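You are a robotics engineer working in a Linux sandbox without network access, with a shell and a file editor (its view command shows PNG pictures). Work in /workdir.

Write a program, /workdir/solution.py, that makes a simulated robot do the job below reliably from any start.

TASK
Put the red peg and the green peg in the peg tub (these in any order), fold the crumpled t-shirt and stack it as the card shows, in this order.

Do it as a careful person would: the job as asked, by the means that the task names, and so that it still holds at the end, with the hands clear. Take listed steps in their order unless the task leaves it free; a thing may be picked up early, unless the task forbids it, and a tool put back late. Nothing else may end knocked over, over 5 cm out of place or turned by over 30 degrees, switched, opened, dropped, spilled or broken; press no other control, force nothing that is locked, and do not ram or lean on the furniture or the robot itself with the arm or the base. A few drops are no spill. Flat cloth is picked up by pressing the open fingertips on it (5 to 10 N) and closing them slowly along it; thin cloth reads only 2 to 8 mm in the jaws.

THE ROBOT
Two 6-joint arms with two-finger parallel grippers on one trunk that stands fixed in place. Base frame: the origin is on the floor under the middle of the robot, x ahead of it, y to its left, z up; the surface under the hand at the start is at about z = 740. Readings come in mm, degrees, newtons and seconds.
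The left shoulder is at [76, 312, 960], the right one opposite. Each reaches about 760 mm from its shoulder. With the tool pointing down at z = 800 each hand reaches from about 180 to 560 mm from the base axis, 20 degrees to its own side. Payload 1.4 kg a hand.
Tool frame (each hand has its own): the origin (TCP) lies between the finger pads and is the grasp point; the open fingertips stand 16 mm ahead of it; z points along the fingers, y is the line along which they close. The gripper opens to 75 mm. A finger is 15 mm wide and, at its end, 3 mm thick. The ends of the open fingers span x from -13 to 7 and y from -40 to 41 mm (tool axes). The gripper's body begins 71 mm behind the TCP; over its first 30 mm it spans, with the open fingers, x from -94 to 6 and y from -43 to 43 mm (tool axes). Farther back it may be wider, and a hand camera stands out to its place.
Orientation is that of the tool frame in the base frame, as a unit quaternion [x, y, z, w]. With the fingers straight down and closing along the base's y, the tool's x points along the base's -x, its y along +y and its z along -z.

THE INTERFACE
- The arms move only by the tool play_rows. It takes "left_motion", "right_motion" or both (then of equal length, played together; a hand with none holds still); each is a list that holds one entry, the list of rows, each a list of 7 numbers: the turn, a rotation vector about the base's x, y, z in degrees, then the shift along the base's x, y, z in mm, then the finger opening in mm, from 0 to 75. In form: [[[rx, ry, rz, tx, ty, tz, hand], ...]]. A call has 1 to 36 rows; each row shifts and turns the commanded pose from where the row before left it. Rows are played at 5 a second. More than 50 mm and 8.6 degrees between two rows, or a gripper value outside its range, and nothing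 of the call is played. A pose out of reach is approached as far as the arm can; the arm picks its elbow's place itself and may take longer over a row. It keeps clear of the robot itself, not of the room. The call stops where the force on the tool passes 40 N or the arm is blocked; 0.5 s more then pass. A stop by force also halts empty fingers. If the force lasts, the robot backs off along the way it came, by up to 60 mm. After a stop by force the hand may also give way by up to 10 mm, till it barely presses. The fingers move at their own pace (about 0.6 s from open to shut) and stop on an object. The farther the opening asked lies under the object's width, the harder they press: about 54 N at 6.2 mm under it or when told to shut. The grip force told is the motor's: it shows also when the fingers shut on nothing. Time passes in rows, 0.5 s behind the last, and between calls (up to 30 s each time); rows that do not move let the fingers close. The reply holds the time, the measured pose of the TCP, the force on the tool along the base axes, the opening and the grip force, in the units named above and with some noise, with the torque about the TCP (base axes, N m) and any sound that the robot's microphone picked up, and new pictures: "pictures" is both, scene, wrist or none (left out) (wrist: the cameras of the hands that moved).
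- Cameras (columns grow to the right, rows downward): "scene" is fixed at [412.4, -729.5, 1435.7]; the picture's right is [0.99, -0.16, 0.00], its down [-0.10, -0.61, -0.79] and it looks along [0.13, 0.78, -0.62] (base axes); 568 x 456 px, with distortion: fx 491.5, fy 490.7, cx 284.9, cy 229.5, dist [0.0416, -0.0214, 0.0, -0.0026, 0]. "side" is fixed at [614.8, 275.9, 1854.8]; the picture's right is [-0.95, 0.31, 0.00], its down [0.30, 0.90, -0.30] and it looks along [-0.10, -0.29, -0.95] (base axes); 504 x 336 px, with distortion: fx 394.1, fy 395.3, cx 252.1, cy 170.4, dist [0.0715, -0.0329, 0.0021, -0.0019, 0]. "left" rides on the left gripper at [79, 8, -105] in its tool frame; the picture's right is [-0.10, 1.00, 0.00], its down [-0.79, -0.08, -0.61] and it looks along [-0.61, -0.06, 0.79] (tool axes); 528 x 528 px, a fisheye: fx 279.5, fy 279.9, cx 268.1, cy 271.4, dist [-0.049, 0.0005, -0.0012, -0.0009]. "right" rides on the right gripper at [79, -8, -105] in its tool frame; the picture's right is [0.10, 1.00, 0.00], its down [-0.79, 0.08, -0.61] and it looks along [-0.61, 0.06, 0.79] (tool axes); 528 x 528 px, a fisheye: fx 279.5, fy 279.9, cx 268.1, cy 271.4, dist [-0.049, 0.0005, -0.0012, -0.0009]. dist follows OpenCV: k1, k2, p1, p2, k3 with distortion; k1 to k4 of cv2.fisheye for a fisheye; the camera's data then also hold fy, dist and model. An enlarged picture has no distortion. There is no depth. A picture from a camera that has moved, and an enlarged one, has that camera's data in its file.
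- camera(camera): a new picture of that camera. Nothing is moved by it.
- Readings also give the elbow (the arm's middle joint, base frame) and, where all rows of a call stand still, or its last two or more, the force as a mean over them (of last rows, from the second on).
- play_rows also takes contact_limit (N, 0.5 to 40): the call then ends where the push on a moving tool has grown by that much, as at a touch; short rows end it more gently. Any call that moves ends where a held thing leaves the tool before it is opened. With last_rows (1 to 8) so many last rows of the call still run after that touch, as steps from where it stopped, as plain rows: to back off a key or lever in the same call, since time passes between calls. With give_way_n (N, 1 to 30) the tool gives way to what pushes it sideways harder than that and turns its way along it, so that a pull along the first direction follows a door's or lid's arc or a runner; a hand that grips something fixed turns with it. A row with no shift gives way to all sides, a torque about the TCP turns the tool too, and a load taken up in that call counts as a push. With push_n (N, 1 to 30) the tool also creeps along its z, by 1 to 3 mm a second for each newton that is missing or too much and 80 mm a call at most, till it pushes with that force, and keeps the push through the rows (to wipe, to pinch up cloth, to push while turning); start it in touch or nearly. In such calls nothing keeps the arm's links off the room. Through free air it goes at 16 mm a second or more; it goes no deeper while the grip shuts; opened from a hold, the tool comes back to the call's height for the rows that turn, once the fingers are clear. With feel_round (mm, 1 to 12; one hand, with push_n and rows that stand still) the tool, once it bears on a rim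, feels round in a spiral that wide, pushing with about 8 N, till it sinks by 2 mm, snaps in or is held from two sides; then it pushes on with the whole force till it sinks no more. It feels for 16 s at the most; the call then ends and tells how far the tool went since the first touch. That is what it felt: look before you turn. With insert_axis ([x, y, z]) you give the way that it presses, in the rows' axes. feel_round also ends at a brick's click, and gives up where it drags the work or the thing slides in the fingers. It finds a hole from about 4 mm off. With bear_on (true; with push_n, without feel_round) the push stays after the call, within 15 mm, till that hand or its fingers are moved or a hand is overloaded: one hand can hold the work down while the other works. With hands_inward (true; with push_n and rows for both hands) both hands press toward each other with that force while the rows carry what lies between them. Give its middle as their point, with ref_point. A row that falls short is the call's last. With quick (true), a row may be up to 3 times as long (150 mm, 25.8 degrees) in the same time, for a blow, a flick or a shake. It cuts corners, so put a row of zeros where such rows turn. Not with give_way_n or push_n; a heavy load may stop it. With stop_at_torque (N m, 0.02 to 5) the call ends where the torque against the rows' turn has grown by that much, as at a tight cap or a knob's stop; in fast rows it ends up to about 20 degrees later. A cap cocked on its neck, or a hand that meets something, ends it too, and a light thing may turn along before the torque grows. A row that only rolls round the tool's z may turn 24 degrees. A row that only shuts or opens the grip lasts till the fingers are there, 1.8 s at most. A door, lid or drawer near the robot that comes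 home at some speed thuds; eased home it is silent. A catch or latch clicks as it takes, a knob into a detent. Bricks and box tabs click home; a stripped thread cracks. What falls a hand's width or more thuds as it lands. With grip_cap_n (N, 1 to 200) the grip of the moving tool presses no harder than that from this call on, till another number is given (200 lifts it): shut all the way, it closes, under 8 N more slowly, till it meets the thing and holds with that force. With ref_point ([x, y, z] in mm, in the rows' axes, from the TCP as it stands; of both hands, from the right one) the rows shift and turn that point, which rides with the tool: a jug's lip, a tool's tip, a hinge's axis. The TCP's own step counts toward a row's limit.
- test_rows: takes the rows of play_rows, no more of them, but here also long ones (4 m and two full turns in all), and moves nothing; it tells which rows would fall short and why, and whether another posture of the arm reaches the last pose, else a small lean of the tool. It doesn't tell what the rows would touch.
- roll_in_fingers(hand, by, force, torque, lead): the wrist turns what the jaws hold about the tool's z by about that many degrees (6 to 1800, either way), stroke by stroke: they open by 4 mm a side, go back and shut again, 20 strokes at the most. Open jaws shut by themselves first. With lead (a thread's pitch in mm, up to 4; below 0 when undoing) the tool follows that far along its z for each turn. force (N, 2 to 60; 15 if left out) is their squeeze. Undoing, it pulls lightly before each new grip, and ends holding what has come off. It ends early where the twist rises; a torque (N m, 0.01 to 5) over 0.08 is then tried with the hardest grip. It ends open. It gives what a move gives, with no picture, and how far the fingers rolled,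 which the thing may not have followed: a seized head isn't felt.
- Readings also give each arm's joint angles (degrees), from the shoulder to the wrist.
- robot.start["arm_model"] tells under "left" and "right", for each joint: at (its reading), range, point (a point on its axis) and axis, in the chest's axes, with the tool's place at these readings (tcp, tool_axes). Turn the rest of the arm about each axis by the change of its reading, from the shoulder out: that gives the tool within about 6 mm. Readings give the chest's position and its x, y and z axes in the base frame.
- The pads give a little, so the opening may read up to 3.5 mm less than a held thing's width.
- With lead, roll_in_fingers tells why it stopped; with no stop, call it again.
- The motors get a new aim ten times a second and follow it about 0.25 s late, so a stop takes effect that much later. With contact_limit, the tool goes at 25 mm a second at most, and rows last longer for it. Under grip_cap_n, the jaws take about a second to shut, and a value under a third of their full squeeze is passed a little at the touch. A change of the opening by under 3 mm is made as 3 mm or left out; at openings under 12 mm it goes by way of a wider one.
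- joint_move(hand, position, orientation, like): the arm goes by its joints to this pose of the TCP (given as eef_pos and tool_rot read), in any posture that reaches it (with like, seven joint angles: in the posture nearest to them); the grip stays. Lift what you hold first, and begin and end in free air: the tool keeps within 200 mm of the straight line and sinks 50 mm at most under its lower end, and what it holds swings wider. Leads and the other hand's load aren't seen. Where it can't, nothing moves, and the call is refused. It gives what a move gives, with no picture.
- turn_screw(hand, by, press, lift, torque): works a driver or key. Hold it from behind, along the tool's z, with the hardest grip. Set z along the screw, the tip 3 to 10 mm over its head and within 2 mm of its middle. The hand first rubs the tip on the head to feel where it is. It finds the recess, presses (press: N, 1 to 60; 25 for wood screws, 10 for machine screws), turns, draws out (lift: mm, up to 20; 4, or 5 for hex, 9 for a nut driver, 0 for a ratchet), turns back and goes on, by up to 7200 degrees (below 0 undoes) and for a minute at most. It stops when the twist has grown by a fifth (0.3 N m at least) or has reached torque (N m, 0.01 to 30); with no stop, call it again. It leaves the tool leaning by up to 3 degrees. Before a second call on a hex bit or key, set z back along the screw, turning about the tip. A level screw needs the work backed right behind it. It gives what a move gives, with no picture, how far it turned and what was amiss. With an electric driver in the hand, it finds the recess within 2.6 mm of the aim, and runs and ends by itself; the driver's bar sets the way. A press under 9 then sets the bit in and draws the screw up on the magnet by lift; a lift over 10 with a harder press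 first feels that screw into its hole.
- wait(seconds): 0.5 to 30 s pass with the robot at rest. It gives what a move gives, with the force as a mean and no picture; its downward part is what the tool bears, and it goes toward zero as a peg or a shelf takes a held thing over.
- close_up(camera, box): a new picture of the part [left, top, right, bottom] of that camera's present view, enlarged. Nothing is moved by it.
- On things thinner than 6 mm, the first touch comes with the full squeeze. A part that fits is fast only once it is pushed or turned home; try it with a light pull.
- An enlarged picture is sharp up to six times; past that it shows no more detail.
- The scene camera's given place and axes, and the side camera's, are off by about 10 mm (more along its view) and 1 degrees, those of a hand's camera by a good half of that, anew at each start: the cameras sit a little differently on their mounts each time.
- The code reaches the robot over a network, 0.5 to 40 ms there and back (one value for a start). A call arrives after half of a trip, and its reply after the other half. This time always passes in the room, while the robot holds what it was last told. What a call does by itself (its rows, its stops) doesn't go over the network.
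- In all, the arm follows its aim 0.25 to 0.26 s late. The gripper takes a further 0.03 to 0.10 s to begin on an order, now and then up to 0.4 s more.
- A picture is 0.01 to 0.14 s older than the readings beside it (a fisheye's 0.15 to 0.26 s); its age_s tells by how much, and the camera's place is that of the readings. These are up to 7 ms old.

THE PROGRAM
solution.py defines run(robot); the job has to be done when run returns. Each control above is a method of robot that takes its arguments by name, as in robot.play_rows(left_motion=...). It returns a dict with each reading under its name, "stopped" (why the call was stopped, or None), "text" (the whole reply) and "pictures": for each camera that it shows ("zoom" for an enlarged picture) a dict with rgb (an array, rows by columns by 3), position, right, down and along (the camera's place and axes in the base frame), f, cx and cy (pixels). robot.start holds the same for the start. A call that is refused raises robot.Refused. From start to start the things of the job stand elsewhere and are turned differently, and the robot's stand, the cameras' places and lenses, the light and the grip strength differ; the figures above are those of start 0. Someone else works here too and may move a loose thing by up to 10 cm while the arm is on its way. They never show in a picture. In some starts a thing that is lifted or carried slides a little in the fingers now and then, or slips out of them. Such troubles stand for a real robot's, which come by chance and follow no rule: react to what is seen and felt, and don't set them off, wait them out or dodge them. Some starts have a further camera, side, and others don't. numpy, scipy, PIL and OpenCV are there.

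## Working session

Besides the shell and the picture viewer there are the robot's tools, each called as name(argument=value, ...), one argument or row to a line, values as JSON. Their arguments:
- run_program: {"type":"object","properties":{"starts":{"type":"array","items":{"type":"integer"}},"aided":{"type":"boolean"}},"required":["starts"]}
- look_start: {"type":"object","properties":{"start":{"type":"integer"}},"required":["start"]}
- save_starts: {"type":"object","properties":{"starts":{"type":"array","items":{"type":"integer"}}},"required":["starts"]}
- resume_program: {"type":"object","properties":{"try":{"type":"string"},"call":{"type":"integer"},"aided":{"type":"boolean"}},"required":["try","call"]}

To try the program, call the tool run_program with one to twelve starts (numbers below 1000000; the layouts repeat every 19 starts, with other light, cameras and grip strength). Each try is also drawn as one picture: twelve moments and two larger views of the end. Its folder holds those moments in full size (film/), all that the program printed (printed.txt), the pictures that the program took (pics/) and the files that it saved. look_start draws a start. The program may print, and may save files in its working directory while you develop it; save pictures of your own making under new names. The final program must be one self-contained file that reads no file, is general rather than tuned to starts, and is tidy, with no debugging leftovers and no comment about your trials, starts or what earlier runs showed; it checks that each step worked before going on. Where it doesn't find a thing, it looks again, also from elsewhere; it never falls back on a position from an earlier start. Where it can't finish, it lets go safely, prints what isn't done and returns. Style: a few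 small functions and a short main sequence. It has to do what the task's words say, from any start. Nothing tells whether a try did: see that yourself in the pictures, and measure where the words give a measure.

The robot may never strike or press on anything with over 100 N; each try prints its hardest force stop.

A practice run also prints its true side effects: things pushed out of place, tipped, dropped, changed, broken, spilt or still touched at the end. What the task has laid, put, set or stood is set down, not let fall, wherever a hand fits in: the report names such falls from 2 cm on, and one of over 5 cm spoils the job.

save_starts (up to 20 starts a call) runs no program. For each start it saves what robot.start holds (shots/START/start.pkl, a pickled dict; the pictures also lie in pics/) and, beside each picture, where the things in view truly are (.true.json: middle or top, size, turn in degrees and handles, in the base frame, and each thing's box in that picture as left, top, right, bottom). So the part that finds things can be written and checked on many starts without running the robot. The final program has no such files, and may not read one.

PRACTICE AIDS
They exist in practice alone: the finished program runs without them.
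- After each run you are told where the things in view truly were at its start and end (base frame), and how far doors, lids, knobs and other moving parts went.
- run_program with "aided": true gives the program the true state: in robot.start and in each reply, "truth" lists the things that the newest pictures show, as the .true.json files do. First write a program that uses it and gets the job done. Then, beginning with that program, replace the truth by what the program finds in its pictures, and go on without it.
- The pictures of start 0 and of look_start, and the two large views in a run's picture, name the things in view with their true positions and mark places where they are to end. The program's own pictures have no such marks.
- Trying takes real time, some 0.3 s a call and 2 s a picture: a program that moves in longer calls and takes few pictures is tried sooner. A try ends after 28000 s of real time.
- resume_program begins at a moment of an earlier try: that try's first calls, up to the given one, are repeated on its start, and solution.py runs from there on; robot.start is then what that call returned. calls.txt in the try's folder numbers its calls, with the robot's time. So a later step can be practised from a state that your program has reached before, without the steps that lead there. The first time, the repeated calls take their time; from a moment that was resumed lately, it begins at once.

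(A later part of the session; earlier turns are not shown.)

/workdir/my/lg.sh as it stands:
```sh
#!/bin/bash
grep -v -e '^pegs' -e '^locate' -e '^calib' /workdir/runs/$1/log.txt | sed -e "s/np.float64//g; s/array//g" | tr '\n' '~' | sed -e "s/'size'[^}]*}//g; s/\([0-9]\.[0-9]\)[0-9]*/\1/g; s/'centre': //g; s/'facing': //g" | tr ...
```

```bash
cd /workdir; for r in 036 037; do echo "#### $r"; sed -n '/^def turn_over/,/^def lay_face/p' runs/${r}_start2/solution.py | head -48; grep -n -e '^LAY' -e '^DRAG' -e '^SLACK' -e 'DRAG\[0\] =' -e 'SLACK\[0\] =' -e '^TURN_IN' -e '^IN_HOLD' runs/${r}_start2/solution.py; done; for s in 0 2 3; do my/lg.sh 037_start$s 200 | grep -A16 '^fit diag' | grep -v '^can'; done
```

```text
#### 036
def turn_over(rig, shirt, flat, hem, near_x, blocks):
    """Hangs the shirt from its hem and its far shoulder, so that the side beyond them falls in, and lays it down the other way up with that fold at near_x; tells whether the hands got hold of it."""
    shoulder = flat.place((HALF_WIDTH, shirt.sides(flat, [HALF_WIDTH], 0)[0, 1]))
    if not take_edges(rig, {'left': hem, 'right': (shoulder, -flat.axes[1])}, blocks, 26, 36):
        return False
    left_y = min(-110, free_y(blocks, 480) - 60)
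    gap = stretch(rig, 400, left_y)
    log('turn', hem, shoulder, gap and round(gap), SLACK, DRAG, near_x)  # dev
    laid = gap and carry(rig, [(near_x + ahead, height) for ahead, height in LAY], gap - SLACK, left_y, 200)
    rig.let_go(BASE, 32, None if laid else 60)
    return True


def near_side_folded(shirt, flat):
    """Whether the shirt lies face down with its near side turned in along a straight line at the right place."""
    near = shirt.sides(flat, range(40, 400, 40))[:, 0]
    log('near', shirt.sides(flat, range(20, 420, 40)).T.astype(int).tolist(), shirt.sides(flat, range(-90, 150, 20), 0).T.astype(int).tolist())  # dev
    return not shirt.shows_print and np.all(abs(near + HALF_WIDTH) < 32)


def lay_face_down(rig, blocks):
761:DRAG, SLACK = (0, 25)[START % 2], (0, 12)[START // 2 % 2]  # dev
767:LAY = ((335, 385), (320 + DRAG, 335 + DRAG / 3), (235 + DRAG, 248), (125 + DRAG, 138), (0, 14))
#### 037
def turn_over(rig, shirt, flat, hem, blocks):
    """Hangs the shirt from a hem corner and the shoulder of the same side, so that this side falls in, and lays it down the other way up; tells whether the hands got hold of it."""
    shoulder = flat.place((HALF_WIDTH + 18, shirt.sides(flat, [HALF_WIDTH + 18], 0)[0, 1]))
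    if not take_edges(rig, {'left': hem, 'right': (shoulder, -flat.axes[1])}, blocks, 26, 36):
        return False
    left_y = min(-110, free_y(blocks, 480) - 60)
    gap = stretch(rig, 400, left_y)
    log('turn', hem, shoulder, gap and round(gap), IN_HOLD)  # dev
    laid = gap and carry(rig, LAY, gap - 12, left_y, 200) and (not IN_HOLD or rig.go({'left': [moved(rig.aim['left'], *step) for step in TURN_IN]}, 140))
    rig.let_go(BASE, 32, None if laid else 60)
    return True


def ready_to_fold(shirt, flat):
    """Whether the shirt lies smooth and face down, with its near shoulder turned in at the right place."""
    near, far = shirt.sides(flat, range(300, 400, 20))[:, 0], shirt.sides(flat, range(30, 220, 30))[:, 1]
    log('near', shirt.sides(flat, range(20, 420, 40)).T.astype(int).tolist(), shirt.sides(flat, range(-90, 150, 20), 0).T.astype(int).tolist())  # dev
    return not shirt.shows_print and np.all(abs(near + HALF_WIDTH) < 28) and np.all(abs(far - 160) < 16)


def lay_face_down(rig, blocks):
761:IN_HOLD = START not in (0, 2, 6, 11, 17)  # dev
767:LAY = ((597, 385), (592, 339), (509, 248), (399, 138), (262, 14))
768:TURN_IN = ((12, -4, 22), (45, -10, 36), (82, -14, 22), (100, -15, 4))
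fit diagonal [ 253.9 -341.4  -35. ] 0.0 True 89940.0
  [148.4|1602] l [ 252 -115  870] e[-7  0  0  0  0  0] F[-5  9 -3] w36.3 f0 r [ 468 -357  870] e[-1  0  0  0  1  0] F[-8  1 -1] w36.3 f0
pinch {'left': ([ 259. , -113.9,  740. ,   15.7,    0. ,    0. ,   36. ]), 'right': ([ 468.8, -357.5,  740. ,   52. ,    0. ,    0. ,   36. ])}
  [150.2|1619] l [ 256 -116  747] e[-3 -2  5  0  0  0] F[1 0 0] w36.3 f0 r [ 470 -357  745] e[ 1 -1  3  0  0  0] F[ 2 -2  1] w36.3 f0
  [151.9|1656] l [ 259 -120  745] e[-1 -5  9 -1  0  0] F[ 1 -1  4] w2.5 f54 r [ 469 -358  743] e[ 0 -1  8  0  0  0] F[-2 -1  4] w0.0 f37
  [153.3|1681] r [ 465 -358  767] e[-4 -1 -4  0  1  0] F[ 0  0 -2] w40.0 f0
pinch {'right': ([ 463.9, -354. ,  740. ,   52.4,    0. ,    0. ,   48. ])}
  [154.6|1705] r [ 464 -355  744] e[ 0 -2  3  0  0  0] F[-2 -1  1] w48.0 f0
  [156.4|1745] r [ 465 -355  743] e[ 1 -1  9  0  0  0] F[0 0 3] w2.7 f13
  [157.3|1766] l [ 257 -115  802] e[-3  0 -4  0  0  0] F[ 0  0 -1] w2.5 f54 r [ 460 -354  804] e[-3 -1  0  0  1  0] F[-4  0 -3] w2.7 f12
  [160.7|1822] l [ 419 -111 1134] e[-1 -1 -6  1  1  0] F[-6  5 -7] w2.4 f54 r [ 420 -405 1136] e[ 0  1 -4  0  1  0] F[-4  0 -5] w2.7 f13
stretch 296 2 [-6.  5. -7.] [-4.  0. -5.]
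  [161.5|1833] l [ 419 -112 1135] e[-1 -2 -5  1  1  0] F[-1  0 -1] w2.4 f54 r [ 420 -429 1139] e[ 0  1 -1  0  0  0] F[-3  1 -3] w2.7 f12
stretch 321 3 [-1.  0. -1.] [-3.  1. -3.]
  [162.2|1841] l [ 419 -112 1135] e[-1 -2 -5  1  1  0] F[-1  0 -2] w2.4 f54 r [ 419 -449 1138] e[-1  6 -1  1  0  1] F[-4  2 -6] w2.7 f13
stretch 346 8 [-1.  0. -2.] [-4.  2. -6.]
fit diagonal [ 257.4 -360.1  -27.4] 0.0 True 88100.0
  [148.2|1434] l [ 261 -129  867] e[-2  3 -3  0  0  0] F[-4  9 -2] w36.0 f0 r [ 468 -347  867] e[-5  0 -3  0  1  0] F[-7  0 -1] w36.4 f0
pinch {'left': ([ 263.1, -131.9,  740. ,    5.2,    0. ,    0. ,   36. ]), 'right': ([ 472.4, -347.5,  740. ,   63.4,    0. ,    0. ,   36. ])}
  [149.9|1448] l [ 263 -135  750] e[-1 -3  8 -1  0  0] F[ 0 -2  3] w35.7 f0 r [ 474 -347  745] e[1 0 3 0 0 0] F[-5 -1  3] w36.4 f0
  [151.6|1480] l [ 263 -138  750] e[ 0 -6 10 -1  0  0] F[-1  2  2] w2.1 f52 r [ 474 -349  743] e[ 1 -1  8  0  0  0] F[-2  0  4] w0.0 f41
  [152.9|1506] r [ 471 -348  766] e[-2  0 -5  0  1  0] F[ 0  0 -2] w39.9 f0
pinch {'right': ([ 467. , -344.8,  740. ,   63.7,    0. ,    0. ,   48. ])}
  [154.3|1526] r [ 468 -346  745] e[ 0 -2  3  0  0  0] F[-2  0  3] w47.9 f0
  [156.0|1560] r [ 468 -346  743] e[ 0 -1  8  0  0  0] F[-2  0  3] w2.4 f52
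  [156.9|1580] l [ 262 -134  805] e[-1 -2 -5  0  1  0] F[-2  3 -2] w2.1 f52 r [ 466 -347  802] e[-2 -2 -3  0  1  0] F[-3  1 -2] w2.4 f52
  [160.2|1634] l [ 420 -110 1134] e[ 0  0 -6  0  1  0] F[-4  6 -7] w1.8 f52 r [ 422 -382 1136] e[ 1  2 -4  0  1  1] F[-2  1 -4] w2.4 f52
stretch 275 3 [-4.  6. -7.] [-2.  1. -4.]
  [160.9|1644] l [ 420 -110 1134] e[ 0  0 -6  0  1  0] F[ 0  0 -1] w1.8 f52 r [ 419 -407 1141] e[-2  2  0  0  0  0] F[1 0 2] w2.4 f52
stretch 300 3 [-0. -0. -1.] [1. 0. 2.]
  [161.7|1655] l [ 420 -110 1134] e[ 0  0 -6  0  1  0] F[-1  0  0] w1.8 f53 r [ 420 -432 1139] e[-1  2 -2  0  1  0] F[-2  2 -3] w2.4 f52
stretch 325 2 [-1. -0. -0.] [-2.  2. -3.]
fit diagonal [ 293.8 -396.4  -35.4] 0.0 True 104784.0
  [146.9|1536] l [ 249 -147  870] e[2 3 0 0 0 0] F[-4  9 -2] w36.0 f0 r [ 510 -412  868] e[ 4  0 -2  0  0  0] F[-9  1 -2] w36.0 f0
pinch {'left': ([ 246.5, -150.6,  740. ,   42.5,    0. ,    0. ,   36. ]), 'right': ([ 506.2, -412.3,  740. ,   55.9,    0. ,    0. ,   36. ])}
  [148.6|1550] l [ 248 -151  750] e[ 2 -2  8 -1  0  0] F[0 0 4] w36.0 f0 r [ 507 -413  745] e[ 1 -1  3  0  0  0] F[2 0 0] w36.0 f0
  [150.4|1582] l [ 251 -159  751] e[ 4 -8 12 -2 -1  0] F[ 3 -4  1] w2.0 f54 r [ 507 -413  744] e[ 1 -1  9  0  0  0] F[0 0 4] w0.0 f42
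  [151.8|1618] r [ 501 -414  765] e[-4 -1 -6  0  1  0] F[ 9 -1 -2] w40.0 f0
pinch {'right': ([ 501.3, -408.8,  740. ,   46.1,    0. ,    0. ,   48. ])}
  [153.4|1645] r [ 501 -409  744] e[0 0 2 0 0 0] F[1 0 2] w48.4 f0
  [155.1|1684] r [ 498 -408  744] e[-3  1 10  0  1  0] F[-5  2  4] w3.2 f54
  [156.1|1703] l [ 251 -158  808] e[ 5 -8 -2 -1 -1  0] F[ 1  1 -2] w1.6 f54 r [ 497 -408  799] e[-4  1 -5  0  2  0] F[ 8  0 -2] w3.2 f54
  [159.9|1766] l [ 418 -112 1131] e[-2 -2 -8  1  1  0] F[ 7 -8  5] w1.6 f54 r [ 422 -447 1134] e[ 2  6 -6  1  1  1] F[-2  0 -4] w3.2 f54
stretch 343 8 [ 7. -8.  5.] [-2.  0. -4.]
  [160.6|1778] l [ 419 -112 1132] e[-1 -2 -7  1  1  0] F[ 0  0 -2] w1.6 f54 r [ 419 -465 1135] e[ 0 12 -4  2  1  1] F[3 1 4] w3.2 f54
stretch 368 15 [-0. -0. -2.] [3. 1. 4.]
turn (([ 242., -144.]), ([ 0.6, -0.8])) [ 512.8 -416.9] 346 True
  [165.5|1853] l [ 262 -113  751] e[ 0 -3 -3  0  0  0] F[ 4 -6  0] w1.6 f54 r [ 266 -443  755] e[4 1 1 0 0 0] F[3 0 0] w3.2 f55
```

```bash
cd /workdir; H=3 G="(150,-700),(700,-20)" python3 my/show.py 2.6 6 runs/036_start11/k0[67]_look.pkl runs/036_start12/k0[89]_look.pkl runs/036_start15/k0[67]_look.pkl runs/036_start17/k1[01]_look.pkl runs/036_start3/k0[67]_look.pkl runs/036_start8/k0[89]_look.pkl runs/036_start0/k0[78]_look.pkl runs/036_start2/k0[45]_look.pkl runs/036_start7/k0[45]_look.pkl; for d in runs/03[67]_start*; do grep -A7 '^fit diag' $d/log.txt | awk -v d=$d '/^fit diag/{a=$NF} /^pinch/{n++} /^--/{print d,a,n; n=0} END{print d,a,n}'; done
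```

```text
runs/036_start0 85596.0 1
runs/036_start1 96068.0 2
runs/036_start11 92268.0 1
runs/036_start12 105908.0 1
runs/036_start15 106236.0 1
runs/036_start17 104812.0 1
runs/036_start2 102588.0 1
runs/036_start3 93188.0 1
runs/036_start3 103348.0 2
runs/036_start4 90300.0 1
runs/036_start6 100276.0 2
runs/036_start7 94400.0 1
runs/036_start8 104120.0 1
runs/037_start0 89940.0 2
runs/037_start1 104124.0 2
runs/037_start11 99032.0 1
runs/037_start12 94396.0 1
runs/037_start15 88652.0 1
runs/037_start17 95256.0 1
runs/037_start2 88100.0 2
runs/037_start3 104784.0 2
runs/037_start4 102340.0 1
runs/037_start6 106856.0 2
runs/037_start6 88196.0 2
runs/037_start6 89252.0 2
runs/037_start7 93132.0 1
runs/037_start8 104780.0 1
```

View /workdir/my/a.png

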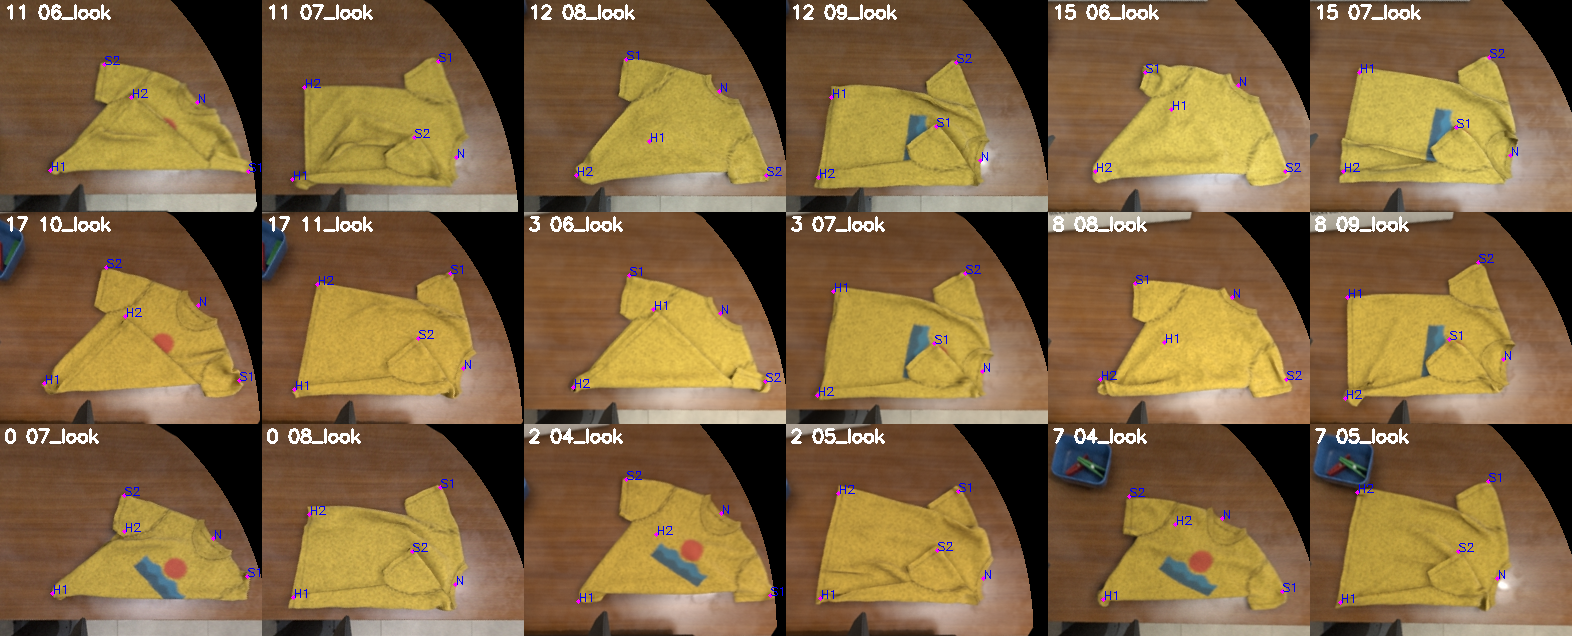

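```bash
cd /workdir; wc -l my/*.py; ls
```

```text
     9 my/after.py
    84 my/ba.py
     8 my/c1.py
    52 my/c2.py
    11 my/c3.py
    20 my/c4.py
    13 my/c5.py
    46 my/c6.py
    49 my/cam.py
    13 my/chain.py
    11 my/coll.py
    10 my/d1.py
    19 my/d2.py
    21 my/d3.py
    12 my/d4.py
    14 my/d5.py
     9 my/d6.py
    16 my/d7.py
    14 my/d8.py
    70 my/dev.py
    22 my/dr.py
    28 my/e1.py
    34 my/e10.py
    41 my/e11.py
    34 my/e12.py
    27 my/e13.py
    24 my/e14.py
    19 my/e15.py
    31 my/e16.py
    96 my/e2.py
    14 my/e3.py
   168 my/e4.py
    13 my/e5.py
    37 my/e6.py
    11 my/e7.py
    25 my/e8.py
    27 my/e9.py
   162 my/fold.py
     6 my/join.py
   119 my/kin.py
     7 my/last.py
    11 my/ld.py
   141 my/lib.py
     8 my/m1.py
    36 my/m2.py
    71 my/m3.py
    22 my/maps.py
     8 my/mirror.py
    42 my/mock.py
    13 my/mont.py
   104 my/motion.py
    86 my/pegs.py
     3 my/pics.py
     5 my/pk.py
   163 my/rig.py
    19 my/rv.py
   203 my/see.py
    87 my/shirt.py
    21 my/show.py
   159 my/spread.py
    22 my/st1.py
    15 my/st2.py
    23 my/st3.py
    24 my/st4.py
    28 my/st5.py
    22 my/st6.py
    26 my/st7.py
    20 my/st8.py
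    27 my/st9.py
    25 my/sv.py
    13 my/t1.py
    30 my/t2.py
    24 my/t3.py
    20 my/t4.py
     9 my/t5.py
    27 my/t6.py
     5 my/t7.py
    15 my/t8.py
    14 my/t9.py
    14 my/tab.py
   104 my/things.py
    16 my/tops.py
    38 my/x0.py
    19 my/x1.py
    19 my/x2.py
    21 my/x3.py
    11 my/x4.py
    42 my/x5.py
  3321 total
mir
my
pics
runs
shots
solution.py
start0
```

```bash
cd /workdir; cat my/rig.py my/spread.py
```

```text
# ---------------------------------------------------------------- the two arms

def pose(xy, height, yaw, tilt=0.0, lean=0.0, grip=0.0):
    """A waypoint: the place of the fingertips, the turn of the tool and the opening."""
    return np.array([xy[0], xy[1], TABLE + height, yaw, tilt, lean, grip], float)


def other(hand):
    return 'left' if hand == 'right' else 'right'


def motion(rows, first=0):
    """As many rows as one call takes."""
    return {hand + '_motion': [np.array(r[first:first + 36]).tolist()] for hand, r in rows.items()}


class Rig:
    """Moves the fingertips along waypoints and takes pictures whose pose is known."""

    def __init__(self, robot):
        self.robot, self.last = robot, robot.start
        self.errors = {hand: np.zeros(12) for hand in BASE}
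        self.sent, self.aim, self.hidden, self.table = {}, {}, {}, None
        for hand in BASE:
            self.settle(hand, OPEN)

    def settle(self, hand, grip):
        """Takes the place where the hand is as its aim."""
        self.sent[hand] = self.read(hand)
        pos, rot = bent(hand, *self.sent[hand], self.errors[hand])
        yaw, tilt, lean = Rot.from_matrix(rot @ tool(0)).as_euler('ZYX', degrees=True)
        self.aim[hand] = np.r_[pos + rot @ TIP, bearing(hand, pos) + wrap(yaw - bearing(hand, pos)), -tilt, lean, grip]

    def read(self, hand):
        return np.array(self.last[hand + '_eef_pos']), Rot.from_quat(self.last[hand + '_tool_rot']).as_matrix()

    def tip(self, hand):
        pos, rot = bent(hand, *self.read(hand), self.errors[hand])
        return pos + rot @ TIP

    def width(self, hand):
        return self.last[hand + '_grip_width']

    def order(self, hand, waypoint):
        """The pose that the motors must read to bring the fingertips to a waypoint."""
        tip, rot = bent(hand, waypoint[:3], tool(*waypoint[3:6]), -self.errors[hand])
        rot = within_reach(hand, tip, rot)
        return tip - rot @ TIP, rot

    def step(self, hand, pos, rot):
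        return np.r_[Rot.from_matrix(rot @ self.sent[hand][1].T).as_rotvec(degrees=True), pos - self.sent[hand][0]]

    def rows(self, goals, speed, quick):
        """Rows that take the hands from their aims to the goals together."""
        limits = np.array([min(speed / 5, 120 if quick else 44), 25 if quick else 8.3])
        gaps = [goals[hand] - self.aim[hand] for hand in goals]
        count = int(np.ceil(max(1, *(length(gap[:3]) / limits[0] for gap in gaps), *(length(gap[3:6]) / limits[1] for gap in gaps))))
        rows = {hand: [] for hand in goals}
        for share in np.arange(1, count + 1) / count:
            waypoints = {hand: self.aim[hand] + share * gap for hand, gap in zip(goals, gaps)}
            orders = {hand: self.order(hand, waypoint) for hand, waypoint in waypoints.items()}
            parts = int(np.ceil(max(1, *(length(self.step(hand, *order)[:3]) / limits[1] for hand, order in orders.items()))))
            for left in range(parts, 0, -1):
                for hand, order in orders.items():
                    step = np.round(self.step(hand, *order) / left, 1)
                    self.sent[hand] = self.sent[hand][0] + step[3:], turn(step[:3]) @ self.sent[hand][1]
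                    rows[hand].append([*step, waypoints[hand][6]])
        self.aim.update({hand: goal.copy() for hand, goal in goals.items()})
        return rows

    def play(self, rows, **options):
        """Plays rows in as many calls as they need; tells whether all were played."""
        for first in range(0, len(next(iter(rows.values()))), 36):
            self.last = self.robot.play_rows(**motion(rows, first), **options)
            report(self, rows, first)  # dev
            short = bool(self.last['stopped']) or 'out of reach' in self.last['text']
            if short:
                for hand in rows:
                    self.settle(hand, rows[hand][first:first + 36][-1][6])
                return False
        return True

    def plan(self, paths, speed, quick):
        """Rows that take each hand through its waypoints, leg by leg together."""
        paths = {hand: np.atleast_2d(path) for hand, path in paths.items()}
        legs = [self.rows({hand: path[min(i, len(path) - 1)] for hand, path in paths.items()}, pace, quick)
                for i, pace in enumerate(np.broadcast_to(speed, max(map(len, paths.values()))))]
        return {hand: [row for leg in legs for row in leg[hand]] for hand in paths}

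    def go(self, paths, speed=240.0, **options):
        return self.play(self.plan(paths, speed, options.get('quick')), **options)

    def can(self, paths):
        """Whether the arms would get through their waypoints, clear of each other."""
        kept = dict(self.sent), dict(self.aim)
        rows = self.plan(paths, 600, True)
        self.sent, self.aim = kept
        text = self.robot.test_rows(**motion(rows))['text']
        log('can', text[:170])  # dev
        return 'fall short' not in text

    def grip(self, hands, opening):
        """Opens or shuts the fingers where they are."""
        for _ in range(2):
            if self.go({hand: np.r_[self.aim[hand][:6], opening] for hand in hands}):
                return

    def let_go(self, hands, opening, height=None, rise=110):
        """Opens the fingers, after sinking straight down to a height if one is given, and lifts the hands clear."""
        if height is not None:
            self.go({hand: np.r_[self.aim[hand][:2], TABLE + height, self.aim[hand][3:]] for hand in hands}, 160)
        self.go({hand: [np.r_[self.aim[hand][:6] + (0, 0, up, 0, 0, 0), opening] for up in (1.2, 2.4, 3.6, rise)] for hand in hands}, [6.5, 6.5, 6.5, 220])

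    def shot(self, hand):
        return hand, self.read(hand), self.robot.camera(camera=hand)['pictures'][hand]

    def look(self, hand):
        self.last = self.robot.wait(seconds=0.5)
        return locate(self.shot(hand), self.hidden[hand] & (self.width(hand) > 60), self.errors[hand], self.table)

    def dash(self, paths):
        """A quick move of empty hands through free air."""
        return self.go(paths, 450, quick=True)

    def draw_in(self):
        """Draws both hands in toward their shoulders before they swing to the front, clear of anything beside the table."""
        self.go({hand: [pose(BASE[hand][:2] + 190 * way(angle), 260, angle, 30, grip=OPEN) for angle in (bearing(hand, self.aim[hand]), 0)] for hand in BASE})

    def tour(self):
        """Shots of the table from many poses of both hands."""
        shots = []
        for poses in SURVEY:
            self.go({hand: np.r_[p, OPEN] for hand, p in zip(BASE, poses)})
            shots += [self.shot(hand) for hand in BASE]
        return shots

    def survey(self):
        """Views of the whole table; the first time it learns the errors of both arms from them."""
        shots = self.tour()
        if self.table is not None:
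            return [locate(shot, self.hidden[shot[0]], self.errors[shot[0]], self.table) for shot in shots]
        masks = {hand: finger_mask([View(shot[2]) for shot in shots if shot[0] == hand]) for hand in BASE}
        self.hidden = {hand: ndimage.binary_dilation(mask, iterations=3) for hand, mask in masks.items()}
        self.errors, views = calibrate(shots, self.hidden, {hand: finger_tips(mask) for hand, mask in masks.items()})
        self.table = chart(views)
        return views

    def overview(self, hand):
        """A view from high above, with the other hand out of the way."""
        self.dash({other(hand): PARK[other(hand)], hand: OVERVIEW[hand]})
        return self.look(hand)


SURVEY = [((300, 260, 980, -10, 0, 0), (330, -150, 980, 20, 0, 0)),
          ((430, 230, 920, 10, 0, 0), (430, -330, 920, -20, 0, 0)),
          ((480, 130, 940, -30, 12, 0), (440, -420, 950, -70, 0, 0)),
          ((350, 130, 930, -80, 0, 0), (480, -200, 930, 50, 8, 0)),
          ((335, 110, 1110, -140, -17, 18), (400, -400, 960, 60, 0, 0)),
          ((260, 300, 980, -30, 0, 0), (300, -215, 1090, 140, -20, -13))]
OVERVIEW = {'left': np.r_[SURVEY[-2][0], OPEN], 'right': np.r_[SURVEY[-1][1], OPEN]}
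PARK = {'left': pose((235, 295), 220, -10, grip=OPEN), 'right': pose((280, -450), 220, -10, grip=OPEN)}


# ---------------------------------------------------------------- spreading the shirt

TWIST = {'left': (-50, 33), 'right': (-100, 100)}
SIDES = {'left': 1, 'right': -1}
TRAILS = {'left': ((-420, 540), (-690, 545), (-400, 275), (-115, 22)), 'right': ((-330, 540), (-100, 545), (-135, 460), (-380, 240), (-625, 22))}
HALF_WIDTH = 92.0
PATIENCE = 400.0
LAY = ((597, 385), (592, 339), (509, 248), (399, 138), (262, 14))
TURN_IN = ((12, -4, 22), (45, -10, 36), (82, -14, 22), (100, -15, 4))


def see_shirt(rig, blocks, height=3):
    view = rig.overview('right')
    snap(rig, None, view, blocks)  # dev
    return Shirt(view, blocks, height)


def moved(waypoint, x=0.0, y=0.0, z=0.0, grip=None):
    return np.r_[waypoint[:3] + (x, y, z), waypoint[3:6], waypoint[6] if grip is None else grip]


def grasp_pose(hand, edge, inward, bite, opening, blocks):
    """The waypoint from which the fingers gather a bite of cloth from its edge, or None if it is out of reach."""
    xy = edge + (bite - opening / 2) * inward
    turned = stance(hand, at(xy, -4), heading(inward) + 90, 0.4, blocks, leans=(0,))[1]
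    return turned and pose(xy, 0, *turned, grip=opening)


def free_y(blocks, x):
    """How far to the left the table is free, up to an x."""
    return min(block.corners()[:, 1].min() for block in blocks if block.corners()[:, 0].min() < x)


def holds(rig, hand):
    return 0.7 < rig.width(hand) < 20


def pinch(rig, spots, press):
    """Presses the open fingertips on the cloth at these waypoints and closes them along it; an arm that reaches far is soft, and presses deeper."""
    log('pinch', spots)  # dev
    if rig.go({hand: [moved(spot, z=36), moved(spot, z=2)] for hand, spot in spots.items()}, [220, 60]):
        depth = {hand: np.clip(press * (length(spot[:2] - BASE[hand][:2]) / 470) ** 2, 11, 22) for hand, spot in spots.items()}
        low = {hand: moved(spot, z=max(rig.tip(hand)[2] - spot[2], 0) - depth[hand]) for hand, spot in spots.items()}
        steps = ((2, None), (0.8, None), (-1.6, 0), (-0.4, 0), (0.8, 0))
        if not rig.go({hand: [moved(spot, z=by, grip=grip) for by, grip in steps] for hand, spot in low.items()}, [70, 6.5, 6.5, 6.5, 6.5]):
            rig.grip(spots, 0)


def take(rig, hands, spot_for, hover=130):
    """Pinches the cloth with each hand, biting and pressing deeper where one came up empty; spot_for gives the waypoints."""
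    if not rig.dash({hand: moved(spot_for(hand, 0), z=hover) for hand in hands}):
        return False
    empty = hands
    for deeper in (0, 12, 24):
        spots = {hand: spot_for(hand, deeper) for hand in empty}
        if any(spot is None for spot in spots.values()):
            break
        if deeper:
            rig.let_go(empty, 40, rise=36)
        pinch(rig, spots, 11 + deeper / 2)
        if not (empty := [hand for hand in hands if not holds(rig, hand)]):
            return True
    rig.let_go(hands, 40, rise=hover - 20)
    return False


def take_edges(rig, edges, blocks, bite, opening):
    """Pinches the cloth at edges (a place on the outline and the way into the cloth), if the hands get there."""
    def spot_for(hand, deeper):
        return grasp_pose(hand, *edges[hand], bite + deeper, min(OPEN, opening + deeper), blocks)

    spots = {hand: spot_for(hand, 0) for hand in edges}
    return (all(spot is not None for spot in spots.values()) and rig.can({hand: [moved(spot, z=130), moved(spot, z=2)] for hand, spot in spots.items()})
            and take(rig, edges, spot_for))


def carry(rig, steps, gap, left_y, speed=220):
    """Takes both hands, abreast and a gap apart, through steps (x, height); the tools turn with the line between them."""
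    turned = wrap(90 - heading(rig.aim['left'] - rig.aim['right']))
    places = {hand: [((x, y), height) for x, height in steps] for hand, y in zip(BASE, (left_y, left_y - gap))}
    return rig.go({hand: [pose(xy, height, bearing(hand, xy) + np.clip(rig.aim[hand][3] + turned - bearing(hand, xy), *TWIST[hand])) for xy, height in places[hand]]
                   for hand in BASE}, speed)


def stretch(rig, height, left_y):
    """Lifts the shirt by both hands to a height and draws them apart till it is taut; gives the gap between them, or None."""
    gap = length(rig.aim['left'][:2] - rig.aim['right'][:2]) - 20
    rig.go({hand: moved(rig.aim[hand], z=70) for hand in BASE})
    while carry(rig, [(420, height)], gap, left_y):
        lag = gap - (rig.tip('left') - rig.tip('right'))[1]
        log('stretch', round(gap), round(lag), np.round(rig.last['left_force']), np.round(rig.last['right_force']))  # dev
        if lag > 9 or gap > 480:
            return gap - 2.5 * max(lag - 6, 0)
        gap += 25


def spread_out(rig, ends, blocks):
    """Hangs the shirt from two places and lays it down toward the robot; tells whether the hands got hold of it."""
    if not take_edges(rig, ends, blocks, 36, 46):
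        return False
    gap = stretch(rig, 440, -160)
    laid = gap and carry(rig, ((595, 440), (570, 360), (410, 180), (258, 20)), gap, -160)
    rig.let_go(BASE, 44, None if laid else 60)
    return True


def string_out(rig, shirt, tips, side, blocks):
    """Hangs the shirt from the first of the tips in reach and trails it over the table, so that this tip ends up at one side and the corner farthest from it at the other."""
    if any(take_edges(rig, {'right': shirt.edge(tip)}, blocks, 42, 60) for tip in tips[:4]):
        path = [pose((340, y), height, bearing('right', (340, y))) for y, height in TRAILS[side]]
        laid = rig.go({'right': [moved(rig.aim['right'], z=140), *path]})
        rig.let_go(['right'], 50, None if laid else 60)


def turn_over(rig, shirt, flat, hem, blocks):
    """Hangs the shirt from a hem corner and the shoulder of the same side, so that this side falls in, and lays it down the other way up; tells whether the hands got hold of it."""
    shoulder = flat.place((HALF_WIDTH + 18, shirt.sides(flat, [HALF_WIDTH + 18], 0)[0, 1]))
    if not take_edges(rig, {'left': hem, 'right': (shoulder, -flat.axes[1])}, blocks, 26, 36):
        return False
    left_y = min(-110, free_y(blocks, 480) - 60)
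    gap = stretch(rig, 400, left_y)
    log('turn', hem, shoulder, gap and round(gap))  # dev
    laid = gap and carry(rig, LAY, gap - 12, left_y, 200) and rig.go({'left': [moved(rig.aim['left'], *step) for step in TURN_IN]}, 140)
    rig.let_go(BASE, 32, None if laid else 60)
    return True


def ready_to_fold(shirt, flat):
    """Whether the shirt lies smooth and face down, with its near shoulder turned in at the right place."""
    near, far = shirt.sides(flat, range(300, 400, 20))[:, 0], shirt.sides(flat, range(30, 220, 30))[:, 1]
    log('near', shirt.sides(flat, range(20, 420, 40)).T.astype(int).tolist(), shirt.sides(flat, range(-90, 150, 20), 0).T.astype(int).tolist())  # dev
    return not shirt.shows_print and np.all(abs(near + HALF_WIDTH) < 28) and np.all(abs(far - 160) < 16)


def lay_face_down(rig, blocks):
    """Spreads the shirt by its ends till it lies face down with its near side in; gives it and where it lies, or None."""
    trailing = None
    for count in itertools.count():
        if rig.last['time_s'] > PATIENCE:
            return None
        shirt = see_shirt(rig, blocks)
        shape, misfit, flat = shirt.recognise()
        ends = {hand: shirt.edge(shirt.tips(way(90 * side))[0]) for hand, side in SIDES.items()}
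        if shape == 'flat' and misfit < 0.033 and ready_to_fold(shirt, flat):
            return shirt, flat
        if (turn_over(rig, shirt, flat, ends['left'], blocks) if shape == 'diagonal' else
                trailing and length(ends['left'][0] - ends['right'][0]) > 420 and spread_out(rig, ends, blocks)):
            trailing = None
            continue
        tips, side = shirt.tips(way(90 * SIDES[trailing] if trailing else -50 - 7 * (count % 3))), 'right'
        if shape in ('flat', 'yokeless', 'mirrored'):
            hem = 1 if shirt.shows_print and shape != 'mirrored' else -1
            tips, side = [shirt.hem_corner(flat, hem), *tips], 'left'
        elif not trailing and shirt.area < 60000:
            tips, side = shirt.tips(way(-90)), 'left'
        string_out(rig, shirt, tips, side, blocks)
        trailing = other(side)
```

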